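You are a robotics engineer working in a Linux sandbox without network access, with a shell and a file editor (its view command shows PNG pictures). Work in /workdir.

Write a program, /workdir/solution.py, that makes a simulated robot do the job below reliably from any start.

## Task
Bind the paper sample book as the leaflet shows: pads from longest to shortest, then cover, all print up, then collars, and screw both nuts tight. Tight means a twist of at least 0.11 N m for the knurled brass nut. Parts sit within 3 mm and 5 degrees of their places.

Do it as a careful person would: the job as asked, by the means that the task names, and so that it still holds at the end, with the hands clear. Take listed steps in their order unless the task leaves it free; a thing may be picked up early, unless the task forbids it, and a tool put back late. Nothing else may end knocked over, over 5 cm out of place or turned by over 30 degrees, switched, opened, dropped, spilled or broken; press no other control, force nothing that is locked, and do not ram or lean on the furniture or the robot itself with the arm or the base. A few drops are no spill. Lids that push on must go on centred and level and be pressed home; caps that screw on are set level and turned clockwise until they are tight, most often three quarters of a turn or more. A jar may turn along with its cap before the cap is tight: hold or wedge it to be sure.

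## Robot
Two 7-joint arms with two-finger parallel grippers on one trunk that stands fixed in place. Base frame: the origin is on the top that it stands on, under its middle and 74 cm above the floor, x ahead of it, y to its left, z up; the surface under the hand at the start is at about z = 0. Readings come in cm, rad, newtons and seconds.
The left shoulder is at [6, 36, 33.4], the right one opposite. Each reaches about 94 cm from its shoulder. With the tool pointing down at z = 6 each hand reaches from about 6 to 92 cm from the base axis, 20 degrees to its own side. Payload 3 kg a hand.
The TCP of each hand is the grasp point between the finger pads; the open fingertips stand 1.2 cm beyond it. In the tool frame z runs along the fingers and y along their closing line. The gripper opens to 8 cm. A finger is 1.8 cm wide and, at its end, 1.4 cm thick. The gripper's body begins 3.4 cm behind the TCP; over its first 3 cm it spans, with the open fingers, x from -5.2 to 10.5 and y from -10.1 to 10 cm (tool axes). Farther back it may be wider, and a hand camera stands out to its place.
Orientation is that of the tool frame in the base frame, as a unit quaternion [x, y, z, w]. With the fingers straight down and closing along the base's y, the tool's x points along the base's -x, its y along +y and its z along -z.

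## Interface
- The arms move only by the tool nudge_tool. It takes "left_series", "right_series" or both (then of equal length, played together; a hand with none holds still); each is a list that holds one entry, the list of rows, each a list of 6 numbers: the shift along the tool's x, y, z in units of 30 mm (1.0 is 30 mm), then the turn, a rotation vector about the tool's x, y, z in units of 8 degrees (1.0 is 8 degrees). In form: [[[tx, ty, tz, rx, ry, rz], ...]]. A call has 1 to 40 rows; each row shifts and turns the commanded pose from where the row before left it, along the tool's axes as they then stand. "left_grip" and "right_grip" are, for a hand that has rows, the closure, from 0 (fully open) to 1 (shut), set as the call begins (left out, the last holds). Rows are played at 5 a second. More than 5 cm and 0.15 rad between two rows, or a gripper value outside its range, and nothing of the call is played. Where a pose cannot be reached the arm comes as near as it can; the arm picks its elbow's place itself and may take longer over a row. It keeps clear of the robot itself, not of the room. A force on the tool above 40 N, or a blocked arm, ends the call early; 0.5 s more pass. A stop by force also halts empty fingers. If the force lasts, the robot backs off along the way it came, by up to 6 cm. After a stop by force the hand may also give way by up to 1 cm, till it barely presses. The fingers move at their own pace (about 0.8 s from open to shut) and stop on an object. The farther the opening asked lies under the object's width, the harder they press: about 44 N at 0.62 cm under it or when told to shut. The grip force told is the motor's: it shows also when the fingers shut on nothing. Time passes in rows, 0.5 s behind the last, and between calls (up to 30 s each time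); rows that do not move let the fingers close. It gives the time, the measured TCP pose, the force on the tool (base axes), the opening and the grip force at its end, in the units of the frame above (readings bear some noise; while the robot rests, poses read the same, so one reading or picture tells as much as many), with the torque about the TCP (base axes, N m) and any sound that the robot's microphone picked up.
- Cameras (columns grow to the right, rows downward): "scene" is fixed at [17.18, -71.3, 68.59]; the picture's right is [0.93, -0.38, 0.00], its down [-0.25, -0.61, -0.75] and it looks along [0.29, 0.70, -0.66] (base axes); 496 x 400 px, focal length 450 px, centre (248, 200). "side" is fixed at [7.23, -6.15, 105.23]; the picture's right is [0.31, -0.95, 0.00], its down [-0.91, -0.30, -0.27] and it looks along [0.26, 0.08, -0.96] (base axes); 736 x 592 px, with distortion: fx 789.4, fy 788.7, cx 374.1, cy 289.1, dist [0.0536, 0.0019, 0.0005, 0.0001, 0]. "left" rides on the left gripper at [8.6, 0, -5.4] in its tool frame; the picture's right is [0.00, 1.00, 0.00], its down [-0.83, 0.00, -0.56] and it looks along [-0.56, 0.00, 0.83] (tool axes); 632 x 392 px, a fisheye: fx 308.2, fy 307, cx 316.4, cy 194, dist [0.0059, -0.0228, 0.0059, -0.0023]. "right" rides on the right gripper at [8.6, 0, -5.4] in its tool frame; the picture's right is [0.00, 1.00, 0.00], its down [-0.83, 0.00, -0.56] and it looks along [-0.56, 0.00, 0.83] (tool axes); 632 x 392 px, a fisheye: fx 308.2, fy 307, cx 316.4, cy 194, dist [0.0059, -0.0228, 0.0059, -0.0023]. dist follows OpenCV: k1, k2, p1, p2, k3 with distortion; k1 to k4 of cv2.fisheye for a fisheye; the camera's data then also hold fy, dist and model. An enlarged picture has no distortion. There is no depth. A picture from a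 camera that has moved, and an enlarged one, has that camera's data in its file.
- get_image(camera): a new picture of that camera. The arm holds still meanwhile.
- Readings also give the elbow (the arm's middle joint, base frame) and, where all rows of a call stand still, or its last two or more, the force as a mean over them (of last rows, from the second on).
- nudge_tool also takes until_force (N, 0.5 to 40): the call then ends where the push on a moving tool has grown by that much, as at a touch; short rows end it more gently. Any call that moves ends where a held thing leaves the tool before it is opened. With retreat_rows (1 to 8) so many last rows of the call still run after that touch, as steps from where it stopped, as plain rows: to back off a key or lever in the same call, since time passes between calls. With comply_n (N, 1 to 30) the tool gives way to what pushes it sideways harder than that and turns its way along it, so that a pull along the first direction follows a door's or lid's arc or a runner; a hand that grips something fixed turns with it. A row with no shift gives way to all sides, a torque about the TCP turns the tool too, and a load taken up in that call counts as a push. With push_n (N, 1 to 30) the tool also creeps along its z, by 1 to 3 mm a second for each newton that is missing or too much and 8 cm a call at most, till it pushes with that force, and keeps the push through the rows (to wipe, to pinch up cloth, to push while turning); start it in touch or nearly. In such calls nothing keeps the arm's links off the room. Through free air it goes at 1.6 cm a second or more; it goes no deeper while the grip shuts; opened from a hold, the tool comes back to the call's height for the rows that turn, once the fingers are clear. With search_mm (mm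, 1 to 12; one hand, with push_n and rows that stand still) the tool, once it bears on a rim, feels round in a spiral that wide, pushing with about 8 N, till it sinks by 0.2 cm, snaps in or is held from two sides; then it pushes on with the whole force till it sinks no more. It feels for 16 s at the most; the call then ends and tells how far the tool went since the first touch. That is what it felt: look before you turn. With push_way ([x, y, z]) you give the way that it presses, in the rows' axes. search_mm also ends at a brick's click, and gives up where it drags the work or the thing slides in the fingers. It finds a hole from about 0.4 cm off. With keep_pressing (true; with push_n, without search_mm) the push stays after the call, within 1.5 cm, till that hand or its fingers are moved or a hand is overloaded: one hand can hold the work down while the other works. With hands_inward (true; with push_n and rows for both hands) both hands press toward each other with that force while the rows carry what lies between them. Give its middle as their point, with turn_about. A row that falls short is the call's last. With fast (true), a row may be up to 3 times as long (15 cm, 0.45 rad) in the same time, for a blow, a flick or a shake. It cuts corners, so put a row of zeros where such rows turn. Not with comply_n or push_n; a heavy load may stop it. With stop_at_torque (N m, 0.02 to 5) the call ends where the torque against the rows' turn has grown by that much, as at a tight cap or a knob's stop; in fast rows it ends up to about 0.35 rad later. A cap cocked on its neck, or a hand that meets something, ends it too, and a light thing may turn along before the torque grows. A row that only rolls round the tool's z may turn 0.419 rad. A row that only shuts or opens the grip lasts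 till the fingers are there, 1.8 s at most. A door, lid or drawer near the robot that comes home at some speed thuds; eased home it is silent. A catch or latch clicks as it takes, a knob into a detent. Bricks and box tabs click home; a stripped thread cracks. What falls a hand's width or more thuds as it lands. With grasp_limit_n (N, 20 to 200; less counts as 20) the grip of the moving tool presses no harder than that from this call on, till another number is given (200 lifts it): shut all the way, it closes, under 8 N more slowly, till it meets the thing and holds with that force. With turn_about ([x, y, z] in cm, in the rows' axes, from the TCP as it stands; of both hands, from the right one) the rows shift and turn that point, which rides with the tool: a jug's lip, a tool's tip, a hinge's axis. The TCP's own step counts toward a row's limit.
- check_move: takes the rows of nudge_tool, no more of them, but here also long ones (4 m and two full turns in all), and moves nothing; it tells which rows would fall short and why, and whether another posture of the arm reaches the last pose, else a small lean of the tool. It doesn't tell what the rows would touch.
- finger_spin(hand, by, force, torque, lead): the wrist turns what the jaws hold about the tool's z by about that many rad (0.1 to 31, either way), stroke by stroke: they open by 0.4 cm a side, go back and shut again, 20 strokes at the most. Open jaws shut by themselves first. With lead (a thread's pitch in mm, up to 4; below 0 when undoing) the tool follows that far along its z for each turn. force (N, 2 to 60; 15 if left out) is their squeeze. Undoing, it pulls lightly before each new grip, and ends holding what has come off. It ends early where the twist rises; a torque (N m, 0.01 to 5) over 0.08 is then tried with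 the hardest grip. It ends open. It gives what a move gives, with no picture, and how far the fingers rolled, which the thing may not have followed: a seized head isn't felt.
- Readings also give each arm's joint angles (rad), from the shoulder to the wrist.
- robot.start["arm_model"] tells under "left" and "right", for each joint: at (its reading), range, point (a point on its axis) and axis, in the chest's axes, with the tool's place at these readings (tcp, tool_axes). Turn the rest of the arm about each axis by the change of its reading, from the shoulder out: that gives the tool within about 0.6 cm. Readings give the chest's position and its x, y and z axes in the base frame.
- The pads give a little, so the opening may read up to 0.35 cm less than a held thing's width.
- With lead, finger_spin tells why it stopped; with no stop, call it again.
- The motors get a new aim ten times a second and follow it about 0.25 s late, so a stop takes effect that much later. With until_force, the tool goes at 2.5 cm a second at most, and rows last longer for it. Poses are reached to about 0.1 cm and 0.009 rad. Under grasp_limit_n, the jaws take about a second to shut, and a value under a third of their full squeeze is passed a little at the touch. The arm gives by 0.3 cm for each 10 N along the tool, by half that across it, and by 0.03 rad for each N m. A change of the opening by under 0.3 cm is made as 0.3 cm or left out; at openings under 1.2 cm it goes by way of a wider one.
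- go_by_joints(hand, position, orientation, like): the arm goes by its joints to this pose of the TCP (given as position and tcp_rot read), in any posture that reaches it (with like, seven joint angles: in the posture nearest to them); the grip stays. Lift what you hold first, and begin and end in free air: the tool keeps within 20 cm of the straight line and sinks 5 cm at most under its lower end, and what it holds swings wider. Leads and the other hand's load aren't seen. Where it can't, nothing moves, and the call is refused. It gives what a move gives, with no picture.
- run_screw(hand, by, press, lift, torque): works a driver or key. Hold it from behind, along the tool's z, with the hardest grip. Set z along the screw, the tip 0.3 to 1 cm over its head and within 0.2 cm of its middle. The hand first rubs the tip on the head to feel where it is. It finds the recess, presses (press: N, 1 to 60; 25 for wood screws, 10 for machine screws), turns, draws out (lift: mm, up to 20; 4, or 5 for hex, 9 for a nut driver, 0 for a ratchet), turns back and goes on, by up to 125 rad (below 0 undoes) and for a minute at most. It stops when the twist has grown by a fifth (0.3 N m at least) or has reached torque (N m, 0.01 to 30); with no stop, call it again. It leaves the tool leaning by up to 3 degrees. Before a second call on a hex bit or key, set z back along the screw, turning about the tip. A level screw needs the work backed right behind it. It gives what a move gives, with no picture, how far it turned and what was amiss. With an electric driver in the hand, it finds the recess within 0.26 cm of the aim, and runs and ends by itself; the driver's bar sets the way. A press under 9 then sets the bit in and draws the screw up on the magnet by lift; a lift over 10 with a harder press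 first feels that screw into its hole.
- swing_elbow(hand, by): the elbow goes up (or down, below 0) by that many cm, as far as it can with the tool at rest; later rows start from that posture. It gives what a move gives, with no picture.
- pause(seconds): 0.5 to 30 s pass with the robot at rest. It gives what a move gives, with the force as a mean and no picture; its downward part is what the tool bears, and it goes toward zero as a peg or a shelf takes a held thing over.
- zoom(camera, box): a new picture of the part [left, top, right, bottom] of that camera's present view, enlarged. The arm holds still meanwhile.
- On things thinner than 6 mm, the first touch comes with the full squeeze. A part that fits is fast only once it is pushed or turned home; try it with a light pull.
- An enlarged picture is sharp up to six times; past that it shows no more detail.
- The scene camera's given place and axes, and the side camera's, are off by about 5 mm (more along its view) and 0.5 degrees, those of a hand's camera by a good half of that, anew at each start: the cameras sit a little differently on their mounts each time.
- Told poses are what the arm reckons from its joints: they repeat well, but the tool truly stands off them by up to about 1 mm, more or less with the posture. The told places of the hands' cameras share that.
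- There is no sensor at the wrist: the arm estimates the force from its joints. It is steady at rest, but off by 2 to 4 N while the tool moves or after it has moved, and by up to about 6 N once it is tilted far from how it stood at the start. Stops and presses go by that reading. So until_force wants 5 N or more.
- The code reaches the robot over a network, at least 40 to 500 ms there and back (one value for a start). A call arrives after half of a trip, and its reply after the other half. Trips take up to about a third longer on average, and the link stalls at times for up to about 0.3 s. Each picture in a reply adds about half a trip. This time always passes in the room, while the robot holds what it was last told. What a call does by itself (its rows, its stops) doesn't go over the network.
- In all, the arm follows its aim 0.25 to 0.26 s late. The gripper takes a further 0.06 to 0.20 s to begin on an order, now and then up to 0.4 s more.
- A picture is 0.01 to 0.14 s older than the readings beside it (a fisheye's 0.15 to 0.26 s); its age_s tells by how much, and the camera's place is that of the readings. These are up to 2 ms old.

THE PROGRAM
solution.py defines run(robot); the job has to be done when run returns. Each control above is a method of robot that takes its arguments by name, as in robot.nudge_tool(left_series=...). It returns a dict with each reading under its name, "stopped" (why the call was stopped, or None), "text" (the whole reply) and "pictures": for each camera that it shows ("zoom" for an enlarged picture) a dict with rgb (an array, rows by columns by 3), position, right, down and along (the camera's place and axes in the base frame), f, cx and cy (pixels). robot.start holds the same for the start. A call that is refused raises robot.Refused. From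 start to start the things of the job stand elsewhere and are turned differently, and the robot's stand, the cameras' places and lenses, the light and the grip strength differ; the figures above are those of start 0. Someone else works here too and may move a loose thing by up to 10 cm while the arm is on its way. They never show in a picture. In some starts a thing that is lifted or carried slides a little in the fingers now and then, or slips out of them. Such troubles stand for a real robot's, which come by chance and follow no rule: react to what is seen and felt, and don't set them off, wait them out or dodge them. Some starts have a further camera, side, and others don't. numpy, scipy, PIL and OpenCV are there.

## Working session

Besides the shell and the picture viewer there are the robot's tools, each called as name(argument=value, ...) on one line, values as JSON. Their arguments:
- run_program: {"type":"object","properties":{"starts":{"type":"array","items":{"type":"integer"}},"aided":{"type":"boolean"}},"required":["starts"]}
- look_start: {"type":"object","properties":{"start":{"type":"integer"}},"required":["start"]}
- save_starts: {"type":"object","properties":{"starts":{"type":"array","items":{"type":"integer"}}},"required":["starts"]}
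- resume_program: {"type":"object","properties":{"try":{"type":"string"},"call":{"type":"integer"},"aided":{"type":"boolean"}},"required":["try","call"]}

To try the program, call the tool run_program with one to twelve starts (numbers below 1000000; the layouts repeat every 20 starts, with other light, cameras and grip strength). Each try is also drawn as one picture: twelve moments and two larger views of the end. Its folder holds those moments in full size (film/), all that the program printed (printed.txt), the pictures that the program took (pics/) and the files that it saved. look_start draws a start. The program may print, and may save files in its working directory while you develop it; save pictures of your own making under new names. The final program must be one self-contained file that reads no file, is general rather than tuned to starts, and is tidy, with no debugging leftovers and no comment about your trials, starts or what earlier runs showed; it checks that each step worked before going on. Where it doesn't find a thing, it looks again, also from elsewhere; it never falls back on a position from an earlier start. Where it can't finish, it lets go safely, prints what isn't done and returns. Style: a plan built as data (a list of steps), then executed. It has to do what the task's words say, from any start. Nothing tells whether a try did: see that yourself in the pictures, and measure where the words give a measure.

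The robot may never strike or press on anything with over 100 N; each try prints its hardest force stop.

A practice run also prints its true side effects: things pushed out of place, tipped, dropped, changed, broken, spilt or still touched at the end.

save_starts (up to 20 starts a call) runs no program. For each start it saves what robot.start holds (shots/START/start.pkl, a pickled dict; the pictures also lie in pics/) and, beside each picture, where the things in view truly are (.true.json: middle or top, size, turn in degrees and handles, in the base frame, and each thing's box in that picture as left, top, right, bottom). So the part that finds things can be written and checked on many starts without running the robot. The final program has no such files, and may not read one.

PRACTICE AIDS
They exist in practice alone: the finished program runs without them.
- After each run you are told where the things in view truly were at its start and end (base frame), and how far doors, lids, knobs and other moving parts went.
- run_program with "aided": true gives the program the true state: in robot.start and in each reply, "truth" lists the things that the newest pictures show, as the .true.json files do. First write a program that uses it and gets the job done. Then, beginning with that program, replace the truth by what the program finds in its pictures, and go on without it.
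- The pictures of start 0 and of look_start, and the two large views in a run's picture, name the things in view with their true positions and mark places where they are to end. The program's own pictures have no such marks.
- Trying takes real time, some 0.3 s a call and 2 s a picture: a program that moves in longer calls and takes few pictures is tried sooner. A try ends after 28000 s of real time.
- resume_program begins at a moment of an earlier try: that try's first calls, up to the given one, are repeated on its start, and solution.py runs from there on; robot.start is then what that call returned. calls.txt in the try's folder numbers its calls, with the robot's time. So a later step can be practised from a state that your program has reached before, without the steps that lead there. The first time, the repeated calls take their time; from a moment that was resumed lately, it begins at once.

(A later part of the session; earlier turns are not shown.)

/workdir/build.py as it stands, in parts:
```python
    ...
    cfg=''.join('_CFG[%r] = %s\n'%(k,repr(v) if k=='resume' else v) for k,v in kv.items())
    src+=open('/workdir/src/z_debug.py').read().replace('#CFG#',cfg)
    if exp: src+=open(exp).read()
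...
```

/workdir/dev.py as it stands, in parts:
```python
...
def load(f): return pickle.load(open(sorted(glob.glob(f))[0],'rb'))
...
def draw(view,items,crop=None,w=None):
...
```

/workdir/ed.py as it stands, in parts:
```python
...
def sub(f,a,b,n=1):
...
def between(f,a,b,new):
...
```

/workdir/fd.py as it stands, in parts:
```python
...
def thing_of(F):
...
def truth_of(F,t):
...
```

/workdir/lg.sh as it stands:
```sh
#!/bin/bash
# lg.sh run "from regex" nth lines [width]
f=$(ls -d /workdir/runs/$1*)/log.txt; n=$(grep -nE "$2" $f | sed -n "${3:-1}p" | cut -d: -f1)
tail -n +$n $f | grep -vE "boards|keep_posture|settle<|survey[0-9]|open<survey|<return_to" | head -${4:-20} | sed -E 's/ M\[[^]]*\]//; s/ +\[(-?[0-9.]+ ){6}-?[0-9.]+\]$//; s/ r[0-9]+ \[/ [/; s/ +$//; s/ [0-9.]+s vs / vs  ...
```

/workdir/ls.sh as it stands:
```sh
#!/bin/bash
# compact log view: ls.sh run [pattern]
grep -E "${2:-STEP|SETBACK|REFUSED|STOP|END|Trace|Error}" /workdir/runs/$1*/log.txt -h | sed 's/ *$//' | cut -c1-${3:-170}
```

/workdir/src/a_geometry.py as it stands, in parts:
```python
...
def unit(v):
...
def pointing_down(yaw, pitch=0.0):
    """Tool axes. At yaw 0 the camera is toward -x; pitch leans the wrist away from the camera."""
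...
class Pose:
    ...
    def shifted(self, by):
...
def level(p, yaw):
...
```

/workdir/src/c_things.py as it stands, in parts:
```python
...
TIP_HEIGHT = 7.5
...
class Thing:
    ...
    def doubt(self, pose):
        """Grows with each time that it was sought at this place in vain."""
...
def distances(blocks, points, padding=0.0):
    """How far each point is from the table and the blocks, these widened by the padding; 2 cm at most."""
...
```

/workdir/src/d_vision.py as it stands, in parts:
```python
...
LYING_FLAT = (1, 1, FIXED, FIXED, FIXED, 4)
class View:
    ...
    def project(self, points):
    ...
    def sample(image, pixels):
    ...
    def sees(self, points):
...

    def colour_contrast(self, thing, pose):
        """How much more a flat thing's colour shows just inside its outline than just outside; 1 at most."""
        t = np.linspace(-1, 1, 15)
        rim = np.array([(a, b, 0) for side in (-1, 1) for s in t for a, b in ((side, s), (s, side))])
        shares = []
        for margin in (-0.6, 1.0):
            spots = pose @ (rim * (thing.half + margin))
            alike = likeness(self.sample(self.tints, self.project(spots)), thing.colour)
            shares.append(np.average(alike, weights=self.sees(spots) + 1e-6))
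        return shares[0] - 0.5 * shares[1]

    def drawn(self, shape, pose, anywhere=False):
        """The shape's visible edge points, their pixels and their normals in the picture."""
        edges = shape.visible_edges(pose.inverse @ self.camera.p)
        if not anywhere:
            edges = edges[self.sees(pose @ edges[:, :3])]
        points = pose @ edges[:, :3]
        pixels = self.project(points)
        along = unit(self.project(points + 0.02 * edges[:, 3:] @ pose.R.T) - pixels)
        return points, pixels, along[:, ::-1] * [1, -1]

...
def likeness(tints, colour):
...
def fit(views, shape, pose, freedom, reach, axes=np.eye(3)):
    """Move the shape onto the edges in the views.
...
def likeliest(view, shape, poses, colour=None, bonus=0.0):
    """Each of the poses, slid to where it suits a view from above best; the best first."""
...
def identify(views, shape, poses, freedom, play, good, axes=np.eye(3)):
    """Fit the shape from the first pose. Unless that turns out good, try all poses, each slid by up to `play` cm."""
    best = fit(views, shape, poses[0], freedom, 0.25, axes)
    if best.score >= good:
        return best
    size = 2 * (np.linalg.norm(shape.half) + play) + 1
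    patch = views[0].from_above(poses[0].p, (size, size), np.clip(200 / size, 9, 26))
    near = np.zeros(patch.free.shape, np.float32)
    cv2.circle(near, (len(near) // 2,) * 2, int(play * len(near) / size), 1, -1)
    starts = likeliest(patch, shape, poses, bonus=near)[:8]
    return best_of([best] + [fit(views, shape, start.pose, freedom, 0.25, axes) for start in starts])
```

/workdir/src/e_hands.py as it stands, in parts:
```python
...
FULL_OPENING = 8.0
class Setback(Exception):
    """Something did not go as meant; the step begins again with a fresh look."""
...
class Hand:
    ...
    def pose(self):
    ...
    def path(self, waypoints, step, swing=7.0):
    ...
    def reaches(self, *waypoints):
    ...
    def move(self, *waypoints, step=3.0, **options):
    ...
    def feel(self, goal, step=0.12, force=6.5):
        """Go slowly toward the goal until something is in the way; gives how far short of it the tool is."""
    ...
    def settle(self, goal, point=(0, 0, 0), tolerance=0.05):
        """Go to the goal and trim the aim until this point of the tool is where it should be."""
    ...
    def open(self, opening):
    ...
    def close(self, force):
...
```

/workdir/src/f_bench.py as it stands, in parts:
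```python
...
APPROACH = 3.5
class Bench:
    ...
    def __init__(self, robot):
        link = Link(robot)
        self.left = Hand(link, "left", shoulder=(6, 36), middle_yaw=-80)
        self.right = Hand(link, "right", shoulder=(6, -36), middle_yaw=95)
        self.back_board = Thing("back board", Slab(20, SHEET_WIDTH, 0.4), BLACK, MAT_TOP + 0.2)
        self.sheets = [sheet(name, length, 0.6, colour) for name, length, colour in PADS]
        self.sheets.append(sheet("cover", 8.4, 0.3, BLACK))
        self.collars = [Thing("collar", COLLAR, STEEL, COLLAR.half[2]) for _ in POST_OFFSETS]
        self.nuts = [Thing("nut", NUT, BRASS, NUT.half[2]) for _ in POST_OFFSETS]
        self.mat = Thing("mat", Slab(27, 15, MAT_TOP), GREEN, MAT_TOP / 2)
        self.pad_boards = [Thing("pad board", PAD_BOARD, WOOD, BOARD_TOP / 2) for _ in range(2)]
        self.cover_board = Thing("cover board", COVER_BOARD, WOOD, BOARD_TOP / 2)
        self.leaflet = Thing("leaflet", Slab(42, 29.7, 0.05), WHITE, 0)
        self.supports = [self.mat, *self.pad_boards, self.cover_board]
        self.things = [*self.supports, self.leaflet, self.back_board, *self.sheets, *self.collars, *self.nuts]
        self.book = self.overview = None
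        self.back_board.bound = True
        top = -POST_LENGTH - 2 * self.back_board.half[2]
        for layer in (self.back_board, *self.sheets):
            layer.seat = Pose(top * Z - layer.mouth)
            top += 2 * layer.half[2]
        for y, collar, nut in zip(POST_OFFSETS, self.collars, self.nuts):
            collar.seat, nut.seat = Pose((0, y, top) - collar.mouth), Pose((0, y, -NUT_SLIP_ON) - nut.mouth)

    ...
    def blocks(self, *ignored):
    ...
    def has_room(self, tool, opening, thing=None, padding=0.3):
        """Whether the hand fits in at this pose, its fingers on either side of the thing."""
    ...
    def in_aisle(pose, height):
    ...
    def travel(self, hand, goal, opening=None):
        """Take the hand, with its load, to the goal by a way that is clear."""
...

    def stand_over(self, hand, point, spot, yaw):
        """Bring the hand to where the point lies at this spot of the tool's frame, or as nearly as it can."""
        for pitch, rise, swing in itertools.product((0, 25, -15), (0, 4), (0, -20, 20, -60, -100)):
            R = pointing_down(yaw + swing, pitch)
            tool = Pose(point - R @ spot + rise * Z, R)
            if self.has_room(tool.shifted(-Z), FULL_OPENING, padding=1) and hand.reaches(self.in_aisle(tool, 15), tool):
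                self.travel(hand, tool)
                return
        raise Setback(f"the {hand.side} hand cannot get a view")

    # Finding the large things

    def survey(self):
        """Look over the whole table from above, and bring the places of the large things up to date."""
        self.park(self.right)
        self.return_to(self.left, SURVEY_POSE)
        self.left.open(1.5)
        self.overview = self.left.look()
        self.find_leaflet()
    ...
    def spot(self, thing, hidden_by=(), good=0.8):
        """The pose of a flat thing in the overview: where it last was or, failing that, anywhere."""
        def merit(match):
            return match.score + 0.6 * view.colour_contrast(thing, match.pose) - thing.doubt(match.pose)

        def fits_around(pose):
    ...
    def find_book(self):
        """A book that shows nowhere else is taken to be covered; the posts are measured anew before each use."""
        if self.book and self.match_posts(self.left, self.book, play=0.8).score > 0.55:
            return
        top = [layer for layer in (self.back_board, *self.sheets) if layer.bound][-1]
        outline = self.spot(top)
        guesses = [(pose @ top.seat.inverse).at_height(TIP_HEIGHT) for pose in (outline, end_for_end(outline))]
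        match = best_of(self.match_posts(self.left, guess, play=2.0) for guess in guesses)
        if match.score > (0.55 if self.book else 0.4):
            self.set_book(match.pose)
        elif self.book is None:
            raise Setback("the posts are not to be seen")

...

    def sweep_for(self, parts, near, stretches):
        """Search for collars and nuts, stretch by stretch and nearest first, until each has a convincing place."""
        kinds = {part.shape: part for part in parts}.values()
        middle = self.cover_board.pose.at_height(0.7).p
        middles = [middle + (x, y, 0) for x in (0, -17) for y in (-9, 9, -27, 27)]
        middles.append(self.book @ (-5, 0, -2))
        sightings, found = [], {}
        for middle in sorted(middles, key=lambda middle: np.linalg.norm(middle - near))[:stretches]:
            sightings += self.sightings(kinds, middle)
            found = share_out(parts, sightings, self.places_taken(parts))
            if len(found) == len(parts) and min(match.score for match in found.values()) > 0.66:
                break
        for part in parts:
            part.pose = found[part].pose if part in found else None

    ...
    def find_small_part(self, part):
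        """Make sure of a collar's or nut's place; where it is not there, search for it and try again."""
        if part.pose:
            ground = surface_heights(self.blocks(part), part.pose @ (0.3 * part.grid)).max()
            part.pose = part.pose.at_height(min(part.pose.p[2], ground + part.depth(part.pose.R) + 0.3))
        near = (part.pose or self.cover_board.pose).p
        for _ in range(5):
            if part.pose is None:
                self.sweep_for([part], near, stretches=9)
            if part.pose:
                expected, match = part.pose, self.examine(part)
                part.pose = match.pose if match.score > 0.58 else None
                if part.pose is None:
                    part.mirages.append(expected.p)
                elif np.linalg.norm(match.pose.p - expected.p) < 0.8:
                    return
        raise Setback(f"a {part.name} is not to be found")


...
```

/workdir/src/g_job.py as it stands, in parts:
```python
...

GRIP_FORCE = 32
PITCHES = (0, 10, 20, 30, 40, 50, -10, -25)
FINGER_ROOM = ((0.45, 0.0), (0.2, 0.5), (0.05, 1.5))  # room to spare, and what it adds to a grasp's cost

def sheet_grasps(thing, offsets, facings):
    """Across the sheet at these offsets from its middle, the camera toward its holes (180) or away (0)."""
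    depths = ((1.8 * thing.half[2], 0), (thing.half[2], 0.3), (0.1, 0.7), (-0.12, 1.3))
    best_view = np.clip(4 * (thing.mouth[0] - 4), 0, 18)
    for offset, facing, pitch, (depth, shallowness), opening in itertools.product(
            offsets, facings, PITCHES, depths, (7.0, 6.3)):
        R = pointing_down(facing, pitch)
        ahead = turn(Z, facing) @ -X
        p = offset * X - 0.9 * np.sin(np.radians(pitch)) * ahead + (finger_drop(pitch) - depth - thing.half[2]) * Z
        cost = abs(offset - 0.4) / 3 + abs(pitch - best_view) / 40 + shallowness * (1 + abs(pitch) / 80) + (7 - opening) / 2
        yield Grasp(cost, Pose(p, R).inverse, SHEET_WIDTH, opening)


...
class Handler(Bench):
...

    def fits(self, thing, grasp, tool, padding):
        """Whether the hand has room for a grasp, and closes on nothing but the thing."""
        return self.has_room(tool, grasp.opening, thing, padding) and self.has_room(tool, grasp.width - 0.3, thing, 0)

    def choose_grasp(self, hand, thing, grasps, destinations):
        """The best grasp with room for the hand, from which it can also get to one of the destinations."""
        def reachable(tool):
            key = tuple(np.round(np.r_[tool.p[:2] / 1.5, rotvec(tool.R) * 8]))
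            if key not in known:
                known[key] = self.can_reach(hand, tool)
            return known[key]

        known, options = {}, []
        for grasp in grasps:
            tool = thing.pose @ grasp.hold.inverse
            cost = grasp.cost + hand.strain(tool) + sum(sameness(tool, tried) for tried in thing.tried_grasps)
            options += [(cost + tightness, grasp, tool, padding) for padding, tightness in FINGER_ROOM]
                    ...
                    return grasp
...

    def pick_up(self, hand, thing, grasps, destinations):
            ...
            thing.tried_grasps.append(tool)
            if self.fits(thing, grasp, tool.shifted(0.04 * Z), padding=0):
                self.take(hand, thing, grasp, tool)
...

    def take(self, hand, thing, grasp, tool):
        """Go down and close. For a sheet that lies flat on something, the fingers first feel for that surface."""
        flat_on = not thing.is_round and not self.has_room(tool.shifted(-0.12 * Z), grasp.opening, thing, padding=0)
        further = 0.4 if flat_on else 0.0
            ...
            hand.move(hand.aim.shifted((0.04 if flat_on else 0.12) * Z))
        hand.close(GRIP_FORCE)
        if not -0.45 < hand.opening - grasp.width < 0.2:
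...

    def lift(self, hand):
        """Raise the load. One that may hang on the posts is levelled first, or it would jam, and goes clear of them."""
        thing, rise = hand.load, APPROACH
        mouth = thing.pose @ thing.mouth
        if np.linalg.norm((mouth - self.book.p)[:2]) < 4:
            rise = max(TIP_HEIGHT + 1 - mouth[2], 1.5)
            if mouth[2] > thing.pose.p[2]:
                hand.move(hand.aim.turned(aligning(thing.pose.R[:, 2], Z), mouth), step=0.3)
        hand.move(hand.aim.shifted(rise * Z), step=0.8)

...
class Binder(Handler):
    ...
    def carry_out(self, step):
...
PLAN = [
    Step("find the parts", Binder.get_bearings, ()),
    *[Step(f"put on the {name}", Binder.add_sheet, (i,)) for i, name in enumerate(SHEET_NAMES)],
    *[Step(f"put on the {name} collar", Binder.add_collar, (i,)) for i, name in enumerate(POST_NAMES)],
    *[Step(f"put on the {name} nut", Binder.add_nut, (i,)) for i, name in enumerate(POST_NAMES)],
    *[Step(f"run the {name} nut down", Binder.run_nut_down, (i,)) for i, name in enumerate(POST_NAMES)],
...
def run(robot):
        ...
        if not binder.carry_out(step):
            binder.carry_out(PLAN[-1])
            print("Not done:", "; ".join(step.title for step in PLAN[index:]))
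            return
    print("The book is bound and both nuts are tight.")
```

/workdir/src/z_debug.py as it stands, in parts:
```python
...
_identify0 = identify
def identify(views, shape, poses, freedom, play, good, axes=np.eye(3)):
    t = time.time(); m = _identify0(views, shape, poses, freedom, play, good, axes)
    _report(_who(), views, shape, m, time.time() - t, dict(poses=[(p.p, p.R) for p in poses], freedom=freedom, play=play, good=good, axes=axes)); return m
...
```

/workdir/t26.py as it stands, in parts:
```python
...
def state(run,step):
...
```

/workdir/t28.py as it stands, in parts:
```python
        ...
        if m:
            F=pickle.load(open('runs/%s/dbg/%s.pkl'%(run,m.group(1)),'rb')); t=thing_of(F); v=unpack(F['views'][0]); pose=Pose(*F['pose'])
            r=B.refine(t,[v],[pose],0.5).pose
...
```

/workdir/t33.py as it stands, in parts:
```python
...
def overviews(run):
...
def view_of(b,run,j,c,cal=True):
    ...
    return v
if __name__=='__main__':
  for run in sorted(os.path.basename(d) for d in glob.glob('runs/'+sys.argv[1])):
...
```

```bash
cd /workdir; ./ls.sh 038_start76 "STEP 1[2-9]|SETBACK|TESTDROP (nut)|END|way_out|swept|STOP.*40|refined nut|grasp.*nut" 150 | tail -48
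```

```text
!! SETBACK the left hand did not get through: stopped in row 3 (left hand): the force on the tool passed its limit at 40 N (the readings are from afte
  swept 12s [('nut', '[27.83 20.13 1.60]', 13)]
  refined nut 0.88 [27.96 20.14 1.66] y-12.7 T90.0
  grasp 2.3s left nut ('cost 3.83', '[-0.82 0.47 -0.00]', 'pitch 30', '[-0.00 -1.00 0.00]', np.float64(2.44))
  refined nut 0.90 [33.28 18.70 1.68] y64.2 T90.3
  grasp 1.9s left nut ('cost 3.12', '[-0.70 -0.01 -0.00]', 'pitch -0', '[1.00 0.00 0.01]', np.float64(2.8))
  refined nut 0.86 [33.40 18.59 1.63] y0.4 T90.3
  grasp 2.3s left nut ('cost 3.14', '[-0.70 -0.00 -0.00]', 'pitch -0', '[-0.00 1.00 0.01]', np.float64(2.45))
  refined nut 0.93 [33.38 18.64 1.66] y-0.0 T89.8
  grasp 2.7s left nut ('cost 2.09', '[-0.86 -0.00 0.40]', 'pitch -25', '[0.90 -0.00 -0.43]', np.float64(2.8))
!! SETBACK the nut cannot be stood upright
  refined nut 0.90 [33.59 18.43 1.52] y0.0 T0.0
  grasp 0.4s left nut ('cost 0.25', '[0.00 0.00 0.96]', 'pitch 0', '[0.00 0.00 -1.00]', np.float64(2.8))
== STEP 13 put on the second nut calls 1104 clock 1259 real 1400
  refined nut 0.74 [49.67 -18.15 0.72] y-0.0 T0.0
  grasp 0.5s left nut ('cost 1.10', '[0.00 0.00 1.51]', 'pitch 0', '[0.00 0.00 -1.00]', np.float64(2.8))
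!! TESTDROP nut across [33.23 5.61 9.96]
!! SETBACK the nut slipped out of the fingers
  swept 106s [('nut', '[27.35 -8.59 4.96]', 85)]
  swept 91s [('nut', '[27.73 -12.37 3.09]', 92)]
  swept 89s [('nut', '[47.58 9.09 2.38]', 96)]
  swept 92s [('nut', '[28.02 7.23 0.59]', 91)]
!! SETBACK a nut is not to be found
  swept 88s [('nut', '[31.76 -13.37 2.18]', 172)]
!! SETBACK the left hand did not get through: it fell short
  swept 84s [('nut', '[33.80 -7.74 1.15]', 9)]
!! SETBACK the left hand did not get through: it fell short
  swept 83s [('nut', '[31.82 -8.12 4.13]', 5)]
  refined nut 0.46 [31.18 -8.57 4.88] y-140.7 T44.5
  swept 88s [('nut', '[29.97 6.76 0.96]', 81)]
  swept 91s [('nut', '[26.30 4.74 6.41]', 11)]
  refined nut 0.49 [33.82 2.71 1.79] y159.4 T74.4
  swept 87s [('nut', '[31.87 6.79 1.05]', 85)]
  refined nut 0.93 [27.91 3.94 7.80] y161.9 T0.0
!! SETBACK a nut is not to be found
  swept 85s [('nut', '[37.50 27.85 1.68]', 83)]
  swept 92s [('nut', '[27.44 -8.45 4.88]', 10)]
!! SETBACK the left hand cannot get a view
  swept 86s [('nut', '[30.16 4.65 8.35]', 8)]
  swept 100s [('nut', '[31.12 -8.39 5.12]', 4)]
  refined nut 0.46 [30.84 -8.59 5.32] y-140.0 T45.4
  swept 100s [('nut', '[27.43 -9.80 4.45]', 8)]
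  swept 90s [('nut', '[25.21 3.58 0.88]', 83)]
  swept 94s [('nut', '[27.88 -11.15 3.43]', 10)]
!! SETBACK the left hand did not get through: it fell short
!! SETBACK the left hand cannot get a view
== STEP 18 take the hands away calls 3454 clock 3055 real 3363
== END real 3366 rss 191 MB
```

```bash
cd /workdir; ./lg.sh 038_start76 "TESTDROP nut" 1 22 170 | grep -vE "match_posts<find_book"; echo; for r in 76 60 71 79; do grep -B3 "it fell short" runs/038_start$r/log.txt | grep -vE "fit[0-9]|chk-no|boards" | sed -E 's/ M\[[^]]*\]//; s/ t[0-9.]+ r[0-9]+//' | cut -c1-170; done | head -40
```

```text
!! TESTDROP nut across [29.49 5.53 9.00]
#832 l enter<add_nut<action t982.6 [27.82 3.97 10.08] y42 p1 o2.46/0 F[1 -1 1]
!! SETBACK the nut slipped out of the fingers
#834 l rise<clear_hands t984.3 [27.86 3.94 14.06] y42 p1 o2.46/0 F[1 -1 2]
#842 l travel<stand_over<examine t990.5 [25.68 6.06 15.54] y-0 p0 o1.46/0 F[0 -1 1]
#847 l travel<stand_over<examine t992.4 [28.72 0.00 14.52] y-0 p0 o1.46/0 F[1 -1 2]
fit209 examine<find_small_part<fetch s0.29 [27.51 4.64 8.49] y42.4 T4.9 vs steel collar [-0.39 0.74 2.29] y-40 T0
share []
#852 l travel<stand_over<sightings t996.1 [30.88 -0.99 21.48] y-0 p0 o1.46/0 F[1 -2 1]
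#857 l travel<stand_over<sightings t998.1 [24.83 -0.99 14.52] y-0 p0 o1.46/0 F[1 -2 1]
share [('nut', np.float64(0.7), '[29.4 7.2 0.8]')]
swept 9s [('nut', '[29.42 7.24 0.79]', 2)]
#862 l travel<stand_over<examine t1004.5 [30.09 10.09 7.82] y-60 p0 o1.46/0 F[-1 0 2]
#867 l travel<stand_over<examine t1008.5 [30.34 3.25 10.81] y-0 p0 o1.46/0 F[-1 -2 0]
fit210 examine<find_small_part<fetch s0.69 [29.37 7.22 0.82] y0.2 T0.7 vs knurled bras [-0.03 0.02 -0.18] y-96 T180
share [('nut', 0.9, '[29.4 7.2 1.0]')]
fit211 refine<examine<find_small_part s0.90 [29.37 7.22 1.01] y-180.0 T179.6 vs knurled bras [-0.03 0.02 0.01] y-96 T180
refined nut 0.90 [29.37 7.22 1.01] y-180.0 T179.6
grasp 3.2s left nut ('cost 5.19', '[0.02 0.17 -0.97]', 'pitch -25', '[0.42 -0.00 0.91]', np.float64(2.8))
#873 l travel<pick_up<carry_aside t1017.8 [29.24 7.50 5.47] y-84 p-25 o2.76/0 F[-0 -1 1]
fit212 last_look<pick_up<carry_aside s0.94 [29.37 7.32 1.01] y-180.0 T179.6 vs knurled bras [-0.03 0.12 0.01] y-96 T180

  #1818 l travel<stand_over<sightings [40.04 24.93 9.81] y0 p-0 o1.47/0 F[2 -2 -0]    [-1.18 -0.39 1.71 2.78 0.95 0.48 -0.35]
  share [('nut', np.float64(0.53), '[33.8 -7.7 1.2]')]
  #1823 l travel<stand_over<sightings [29.57 -26.21 16.38] y0 p-0 o1.47/0 F[-0 0 1]    [-1.30 -0.69 2.40 1.72 0.56 0.95 0.88]
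!! SETBACK the left hand did not get through: it fell short
--
  share [('nut', np.float64(0.51), '[33.8 -7.7 1.2]')]
  swept 84s [('nut', '[33.80 -7.74 1.15]', 9)]
  #1937 l travel<stand_over<examine [35.23 -2.67 10.10] y-10 p3 o1.47/0 F[-1 -1 1]    [-0.87 -1.00 1.81 2.32 1.26 1.08 -0.07]
!! SETBACK the left hand did not get through: it fell short
--
  share [('nut', np.float64(0.45), '[27.9 -11.1 3.4]')]
  swept 94s [('nut', '[27.88 -11.15 3.43]', 10)]
  #3330 l travel<stand_over<examine [26.00 -7.04 12.00] y-7 p1 o1.47/0 F[0 -1 0]    [-0.63 -0.81 1.81 2.38 1.11 0.93 0.27]
!! SETBACK the left hand did not get through: it fell short
!! SETBACK the yellow pad is not to be seen lying print up
  #282 l travel<return_to<survey [23.96 3.03 29.09] y-2 p0 o1.56/0 F[-1 1 -4]    [-0.32 -1.38 1.11 2.56 1.09 1.65 0.16]
!! SETBACK the left hand did not get through: it fell short
  refined green pad 0.85 [23.61 -31.52 1.90] y90.0 T0.0
  #222 l settle<take<pick_up [23.70 -29.84 6.06] y90 p30 o6.99/0 F[-0 2 0]    
!! SETBACK the left hand did not get through: it fell short
  refined orange pad 0.90 [49.43 -33.34 1.90] y90.1 T0.0
  #452 l settle<take<pick_up [48.96 -31.86 5.46] y-90 p-0 o6.99/0 F[1 0 0]    
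!! SETBACK the left hand did not get through: it fell short
```

```bash
cd /workdir; grep -B14 "passed its limit at 40" runs/038_start76/log.txt | grep -vE "chk-no|boards" | sed -E 's/ M\[[^]]*\]//; s/ t[0-9.]+ r[0-9]+//' | cut -c1-170 | head -18; grep -c "limit at 40" runs/03[5-8]*/log.txt | grep -v ":0"
```

```text
  #867 l travel<stand_over<examine [30.34 3.25 10.81] y-0 p0 o1.46/0 F[-1 -2 0]    [0.54 0.08 0.38 2.70 -0.07 0.38 0.98]
  fit210 examine<find_small_part<fetch s0.69 [29.37 7.22 0.82] y0.2 T0.7 0.1s vs knurled bras [-0.03 0.02 -0.18] y-96 T180
  share [('nut', 0.9, '[29.4 7.2 1.0]')]
  fit211 refine<examine<find_small_part s0.90 [29.37 7.22 1.01] y-180.0 T179.6 0.0s vs knurled bras [-0.03 0.02 0.01] y-96 T180
  refined nut 0.90 [29.37 7.22 1.01] y-180.0 T179.6
  grasp 3.2s left nut ('cost 5.19', '[0.02 0.17 -0.97]', 'pitch -25', '[0.42 -0.00 0.91]', np.float64(2.8))
  #873 l travel<pick_up<carry_aside [29.24 7.50 5.47] y-84 p-25 o2.76/0 F[-0 -1 1]    [0.83 0.41 -0.29 2.83 -0.93 -0.58 0.01]
  fit212 last_look<pick_up<carry_aside s0.94 [29.37 7.32 1.01] y-180.0 T179.6 0.0s vs knurled bras [-0.03 0.12 0.01] y-96 T180
  #875 l settle<take<pick_up [29.24 7.56 3.60] y-84 p-25 o2.76/0 F[0 -2 1]    
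  #876 l settle<take<pick_up [29.25 7.55 3.61] y-84 p-25 o2.76/0 F[0 -2 1]    
  #877 l settle<take<pick_up [29.36 7.58 3.62] y-84 p-25 o2.76/0 F[-2 -1 1]    
  #878 l feel<take<pick_up [29.36 7.53 2.00] y-84 p-25 o2.76/0 F[0 -0 1]    
  #879 l close<take<pick_up [29.36 7.53 2.01] y-84 p-25 o1.70/31 F[-0 -0 1]    
  #880 l lift<pick_up<carry_aside [29.36 7.69 2.03] y-90 p-34 o1.66/32 F[0 -0 2] STOP stopped in row 3 (left hand): the force on the tool passed its limit at 40 N (the re
!! SETBACK the left hand did not get through: stopped in row 3 (left hand): the force on the tool passed its limit at 40 N (the readings are from after the stop); the com
runs/038_start76/log.txt:2
```

```bash
cd /workdir; cp -r src src_bak038; cat ed.py; python3 - <<'EOF'
from ed import *
# --- lift: only a sheet can hang on the posts
sub(g,'''        """Raise the load. One that may hang on the posts is levelled first, or it would jam, and goes clear of them."""
        thing, rise = hand.load, APPROACH
        mouth = thing.pose @ thing.mouth
        if np.linalg.norm((mouth - self.book.p)[:2]) < 4:
            rise = max(TIP_HEIGHT + 1 - mouth[2], 1.5)
            if mouth[2] > thing.pose.p[2]:
''','''        """Raise the load clear of the posts. A sheet that may hang on them is levelled first, or it would jam."""
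        thing, rise = hand.load, APPROACH
        mouth = thing.pose @ thing.mouth
        if np.linalg.norm((mouth - self.book.p)[:2]) < 4:
            rise = max(TIP_HEIGHT + 1 - mouth[2], 1.5)
            if not thing.is_round and mouth[2] > thing.pose.p[2] and thing.pose.tilt < STEEP:
''')
sub(g,'''GRIP_FORCE = 32
''','''GRIP_FORCE = 32
STEEP = 45
''')
# --- shallow grasps
sub(g,'(0.1, 0.7), (-0.12, 1.3))','(0.1, 0.7), (-0.8 * thing.half[2], 1.3))')
between(g,'    def fits(self, thing, grasp, tool, padding):','    def choose_grasp','''    def touches_down(self, thing, grasp, tool):
        """Whether the open fingers all but stand on the surface that a sheet lies on."""
        return not thing.is_round and not self.has_room(tool.shifted(-0.2 * Z), grasp.opening, thing, padding=0)

    def fits(self, thing, grasp, tool, padding):
        """Whether the hand has room for a grasp, and closes on nothing but the thing even if it comes a little low."""
        if not self.has_room(tool, grasp.opening, thing, padding):
            return False
        slack = 0.0 if thing.is_round or self.touches_down(thing, grasp, tool) else 0.1
        return self.has_room(tool.shifted(-slack * Z), grasp.width - 0.3, thing, padding=0)

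''')
sub(g,'if self.fits(thing, grasp, tool.shifted(0.04 * Z), padding=0):','if self.fits(thing, grasp, tool.shifted(0.04 * Z), padding=0) and hand.reaches(tool):')
between(g,'        flat_on = not thing.is_round','        hand.close(GRIP_FORCE)','''        further = 0.4 * self.touches_down(thing, grasp, tool)
        hand.settle(tool.shifted(1.6 * Z), tolerance=0.1)
        meant = hand.aim.shifted(-1.6 * Z)
        short = hand.feel(meant.shifted(-further * Z))
        if short > 0.35 + further:
            raise Setback(f"the fingers landed on something beside the {thing.name}")
        if short or further:
            hand.move(hand.aim.shifted((0.04 if further else 0.12) * Z) if short else meant)
''')
# --- views that the stack does not hide
between(f,'    def stand_over(self, hand, point, spot, yaw):','    # Finding the large things','''    def stand_over(self, hand, point, spot, yaw):
        """Bring the hand to where the point lies at this spot of the tool's frame, if possible not behind the book."""
        def hidden(tool):
            sight = point + np.linspace(1.2, 8, 15)[:, None] * unit(tool @ hand.mount.p - point)
            return distances(stack, sight - 0.5 * Z, padding=0.5).min() < 0

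        stack = [block for layer in self.layers if layer.bound for block in layer.blocks()]
        turns = [(pointing_down(yaw + swing, pitch), rise) for pitch in (0, 25, -15) for rise in (0, 4)
                 for swing in (0, -20, 20, -60, -100, -140, -180)]
        for tool in sorted((Pose(point - R @ spot + rise * Z, R) for R, rise in turns), key=hidden):
            if self.has_room(tool.shifted(-Z), FULL_OPENING, padding=1) and hand.reaches(self.in_aisle(tool, 15), tool):
                self.travel(hand, tool)
                return
        raise Setback(f"the {hand.side} hand cannot get a view")

''')
sub(f,'''        self.things = [*self.supports, self.leaflet, self.back_board, *self.sheets, *self.collars, *self.nuts]
''','''        self.layers = [self.back_board, *self.sheets]
        self.things = [*self.supports, self.leaflet, *self.layers, *self.collars, *self.nuts]
''')
sub(f,'for layer in (self.back_board, *self.sheets):\n','for layer in self.layers:\n')
sub(f,'top = [layer for layer in (self.back_board, *self.sheets) if layer.bound][-1]','top = [layer for layer in self.layers if layer.bound][-1]')
sub(f,'''        middles.append(self.book @ (-5, 0, -2))
''','''        middles += [self.book @ offset for offset in ((-5, 0, -2), (-5, 4.5, -6.5), (-5, -4.5, -6.5))]
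''')
sub(f,'def sweep_for(self, parts, near, stretches):','def sweep_for(self, parts, near, stretches=None):')
sub(f,'self.sweep_for([part], near, stretches=9)','self.sweep_for([part], near)')
sub(g,'''            binder.carry_out(PLAN[-1])
            print("Not done:", "; ".join(step.title for step in PLAN[index:]))
''','''            undone = PLAN[index:-1] if binder.carry_out(PLAN[-1]) else PLAN[index:]
            print("Not done:", "; ".join(step.title for step in undone))
''')
EOF
```

```text
d,e,f,g='src/d_vision.py','src/e_hands.py','src/f_bench.py','src/g_job.py'
def sub(f,a,b,n=1):
    s=open(f).read(); assert s.count(a)>=1,(f,a); open(f,'w').write(s.replace(a,b,n))
def between(f,a,b,new):
    s=open(f).read(); i=s.index(a); j=s.index(b,i); open(f,'w').write(s[:i]+new+s[j:])
```

```bash
cd /workdir; ls runs/038_start60/pics | head -8; ls runs/038_start60/pics | wc -l; python3 -c "
import json,glob
print(json.load(open(sorted(glob.glob('runs/038_start60/pics/*_left.json'))[3])))
"; cat t41.py | head -30; du -sh runs; df -h /workdir | tail -1; nproc
```

```text
000_left.json
000_left.png
000_right.json
000_right.png
000_scene.json
000_scene.png
000_side.json
000_side.png
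180
{'position': [15.35, 0.03, 35.45], 'right': [0.0016, 1.0, 0.0083], 'down': [0.8268, -0.006, 0.5625], 'along': [0.5625, 0.006, -0.8268], 'f': 308.2, 'cx': 316.4, 'cy': 194.0, 'fy': 307.0, 'dist': [0.0059, -0.0228, 0.0059, -0.0023], 'model': 'fisheye', 'age_s': 0.224}
from fd import *
import sys,collections
R=collections.defaultdict(list)
for name,tag,F in fits('03[3-6]*','find_sheet'):
    t=thing_of(F); T=truth_of(F,t); p=Pose(*F['pose'])
    if not T or np.abs(p.p-T['centre']).max()>0.7: continue
    v=unpack(F['views'][0])
    c=np.median(v.sample(v.tints,v.project(p@(0.8*t.grid))),axis=0)
    d=np.array([np.linalg.norm(c-tint(o.colour)) for o in B.sheets]); i=B.sheets.index(t)
    o=np.argsort(d); j=o[1] if o[0]==i else o[0]
    R[t.name].append((d[j]-d[i],d[i],B.sheets[j].name,name,c))
for k,r in R.items():
    r.sort(key=lambda x:x[0]); print(k,len(r),'mean tint',np.mean([x[4] for x in r],axis=0),'sd',np.std([x[4] for x in r],axis=0),'model',tint([t for t in B.sheets if t.name==k][0].colour),'max d %.2f'%max(x[1] for x in r)); print('   ',[('%.2f'%x[0],x[2][:4],x[3]) for x in r[:6:2]])
6.9G	runs
/dev/vda        252G  8.5G   73G  11% /
2
```

```bash
cd /workdir; python3 - <<'EOF'
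from ed import *
between(d,'    def colour_contrast(self, thing, pose):','    def drawn(','''    def colour_share(self, colour, points):
        alike = likeness(self.sample(self.tints, self.project(points)), colour)
        return np.average(alike, weights=self.sees(points) + 1e-6)

    def colour_contrast(self, thing, pose, rivals=()):
        """How much more a flat thing's colour shows just inside its outline than outside, and than any rival's."""
        t = np.linspace(-1, 1, 15)
        rim = np.array([(a, b, 0) for side in (-1, 1) for s in t for a, b in ((side, s), (s, side))])
        inside, outside = (pose @ (rim * (thing.half + margin)) for margin in (-0.6, 1.0))
        shares = [self.colour_share(other.colour, inside) for other in (thing, *rivals)]
        return 2 * shares[0] - max(shares) - 0.5 * self.colour_share(thing.colour, outside)

''')
sub(d,'def identify(views, shape, poses, freedom, play, good, axes=np.eye(3)):','def identify(views, shape, poses, freedom, play, good, axes=np.eye(3), colour=None):')
sub(d,'starts = likeliest(patch, shape, poses, bonus=near)[:8]','starts = likeliest(patch, shape, poses, colour, bonus=near)[:8]')
sub(f,'''            return match.score + 0.6 * view.colour_contrast(thing, match.pose) - thing.doubt(match.pose)
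''','''            rivals = self.sheets if thing in self.layers else ()
            return match.score + 0.6 * view.colour_contrast(thing, match.pose, rivals) - thing.doubt(match.pose)
''')
sub('src/z_debug.py','''def identify(views, shape, poses, freedom, play, good, axes=np.eye(3)):
    t = time.time(); m = _identify0(views, shape, poses, freedom, play, good, axes)''','''def identify(views, shape, poses, freedom, play, good, axes=np.eye(3), colour=None):
    t = time.time(); m = _identify0(views, shape, poses, freedom, play, good, axes, colour)''')
EOF
cat > t50.py <<'EOF'
from t33 import *
def cases(pattern):
    """(run, overview view maker, list of find_sheet fits) for each survey"""
    for d in sorted(glob.glob('runs/'+pattern)):
        run=os.path.basename(d); O=list(overviews(run)); k=-1; cur=[]; out=[]
        for l in open(d+'/log.txt'):
            if re.match(r'\s+#\d+ l open<survey',l): k+=1
            m=re.match(r'\s+fit(\d+) match_sheet<find_sheet',l)
            if m and os.path.exists('%s/dbg/%s.pkl'%(d,m.group(1))):
                if not out or out[-1][0]!=k: out.append((k,[]))
                out[-1][1].append(m.group(1))
        if k+1!=len(O): print(run,'mismatch',k+1,len(O)); continue
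        for k,ns in out: yield run,O[k],ns
def pk(run,n): return pickle.load(open('runs/%s/dbg/%s.pkl'%(run,n),'rb'))
if __name__=='__main__':
  for run,o,ns in cases(sys.argv[1]):
    F=pk(run,ns[0]); b=state(run,1); t=b.sheets[B.sheets.index(thing_of(F))]; T=truth_of(F,t)
    if not T: print(run,ns[0],t.name,'no truth'); continue
    b.overview=view_of(b,run,*o); t.pose=None
    try: p=b.spot(t)
    except Setback: print(run,ns[0],t.name,'unseen',T['centre'],T['tilt']); continue
    c=np.array(T['centre']); eye=b.overview.camera.p; c2=eye+(c-eye)*(p.p[2]-eye[2])/(c[2]-eye[2]); e=np.linalg.norm(c2-p.p)
    m=fit([b.overview],t.shape,p,LYING_FLAT,0.3).score; cc=b.overview.colour_contrast(t,p,b.sheets)
    if e>1.2 or m+0.6*cc<0.8: print(run,ns[0],t.name,'err %.1f score %.2f colour %.2f'%(e,m,cc),T['centre'],T['tilt'],flush=True)
EOF
python3 t50.py '038*' & python3 t50.py '036*' > /tmp/o2; wait; cat /tmp/o2
```

```text
038_start60 031 blue pad err 1.7 score 0.29 colour 0.87 [29.6, 3.3, 4.7] 20
038_start60 063 yellow pad err 25.4 score 0.60 colour -0.40 [33.4, 8.4, 2.7] 53
038_start60 067 yellow pad err 22.8 score 0.69 colour -0.56 [33.4, 8.4, 2.7] 53
038_start60 071 yellow pad err 25.4 score 0.62 colour -0.40 [33.4, 8.4, 2.7] 53
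038_start60 075 yellow pad err 25.4 score 0.59 colour -0.39 [33.4, 8.4, 2.7] 53
038_start60 079 yellow pad err 25.4 score 0.61 colour -0.41 [33.4, 8.4, 2.7] 53
038_start60 083 yellow pad err 25.4 score 0.62 colour -0.39 [33.4, 8.4, 2.7] 53
038_start60 087 yellow pad err 25.4 score 0.62 colour -0.40 [33.4, 8.4, 2.7] 53
038_start71 019 purple pad err 0.4 score 0.47 colour 0.47 [33.6, -2.4, 0.9] 5
038_start71 062 green pad err 0.4 score 0.36 colour 0.28 [32.6, -10.3, 1.9] 28
038_start71 066 green pad err 8.7 score 0.39 colour 0.22 [29.0, -3.0, 0.2] 0
038_start71 070 green pad err 8.8 score 0.37 colour 0.24 [29.0, -3.0, 0.2] 0
038_start71 074 green pad err 0.5 score 0.36 colour 0.27 [32.6, -10.3, 1.9] 28
038_start71 078 green pad err 8.8 score 0.34 colour 0.24 [29.0, -3.0, 0.2] 0
038_start71 082 green pad err 8.8 score 0.37 colour 0.28 [29.0, -3.0, 0.2] 0
038_start73 083 red pad err 0.9 score 0.33 colour 0.71 [29.6, 5.2, 6.0] 19
038_start73 116 white pad err 0.2 score 0.43 colour 0.51 [31.0, -7.8, 1.9] 19
038_start73 138 cover err 1.2 score 0.43 colour 0.60 [29.4, 5.6, 5.6] 0
038_start73 148 cover err 1.1 score 0.40 colour 0.63 [28.8, 5.5, 5.6] 0
038_start75 071 red pad err 0.7 score 0.31 colour 0.75 [28.1, 6.8, 6.3] 22
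038_start75 089 pink pad err 2.0 score 0.33 colour 0.60 [30.2, 5.8, 6.3] 18
038_start75 097 pink pad err 0.9 score 0.29 colour 0.64 [30.2, 5.8, 6.3] 18
038_start75 103 pink pad err 0.9 score 0.29 colour 0.63 [30.2, 5.8, 6.3] 18
038_start76 031 blue pad err 29.5 score 0.58 colour -0.20 [31.8, -4.2, 4.8] 21
038_start76 042 green pad err 32.1 score 0.41 colour -0.14 [23.6, -31.5, 1.9] 0
038_start76 048 green pad err 57.4 score 0.54 colour -0.22 [40.2, -31.5, 1.9] 0
038_start76 058 yellow pad err 33.9 score 0.38 colour 0.07 [49.4, 25.5, 1.9] 0
038_start76 068 orange pad err 35.1 score 0.37 colour 0.33 [49.4, -31.5, 1.9] 0
038_start76 075 orange pad err 2.0 score 0.37 colour 0.23 [30.0, -3.9, 3.4] 0
038_start76 091 red pad err 31.3 score 0.47 colour -0.05 [25.5, 16.9, 1.4] 6
038_start76 097 red pad err 9.0 score 0.84 colour 0.68 [25.5, 16.9, 1.4] 6
038_start76 108 pink pad err 27.8 score 0.34 colour 0.25 [40.8, 25.5, 1.9] 0
038_start76 117 pink pad err 1.7 score 0.36 colour 0.25 [29.9, -1.3, 6.2] 17
038_start76 135 white pad err 2.0 score 0.34 colour 0.42 [29.9, -0.9, 6.5] 16
038_start76 151 cover err 15.9 score 0.30 colour 0.73 [46.0, 6.4, 1.8] 0
038_start76 164 cover err 2.2 score 0.40 colour 0.54 [29.8, 1.0, 5.6] 0
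038_start79 019 purple pad err 0.1 score 0.42 colour 0.43 [33.8, -2.1, 0.9] 5
038_start79 025 purple pad err 0.1 score 0.41 colour 0.53 [34.7, -3.7, 0.8] 5
038_start79 043 blue pad err 0.4 score 0.45 colour 0.54 [33.4, -1.1, 1.4] 12
038_start79 048 blue pad err 0.8 score 0.44 colour 0.35 [34.7, -1.8, 1.1] 12
036_start60 mismatch 0 12
036_start61 mismatch 0 11
036_start64 mismatch 0 18
036_start65 mismatch 0 17
036_start66 mismatch 0 18
036_start67 mismatch 0 10
036_start68 mismatch 0 17
036_start69 mismatch 0 16
```

```bash
cd /workdir; cat > t51.py <<'EOF'
from t50 import *
ims=[]
for run,o,ns in cases('038_start76'):
    if ns[0] not in ('042','058'): continue
    F=pk(run,ns[0]); b=state(run,1); t=b.sheets[B.sheets.index(thing_of(F))]; T=truth_of(F,t)
    b.overview=view_of(b,run,*o); t.pose=None; p=b.spot(t); print(o[0],o[1]['position'],p.p)
    ims.append(draw(b.overview,[(t.shape,p),(t.shape,level(T['centre'],T['yaw']))]))
cv2.imwrite('/tmp/a.png',np.hstack(ims))
EOF
python3 t51.py; grep -c "open<survey" runs/038_start76/log.txt
```

```text
runs/038_start76/pics/1050_left.json [15.34, 0.08, 35.44] [30.698 -0.235  1.9  ]
runs/038_start76/pics/1120_left.json [15.32, 0.07, 35.42] [30.811 -2.87   1.9  ]
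40
```

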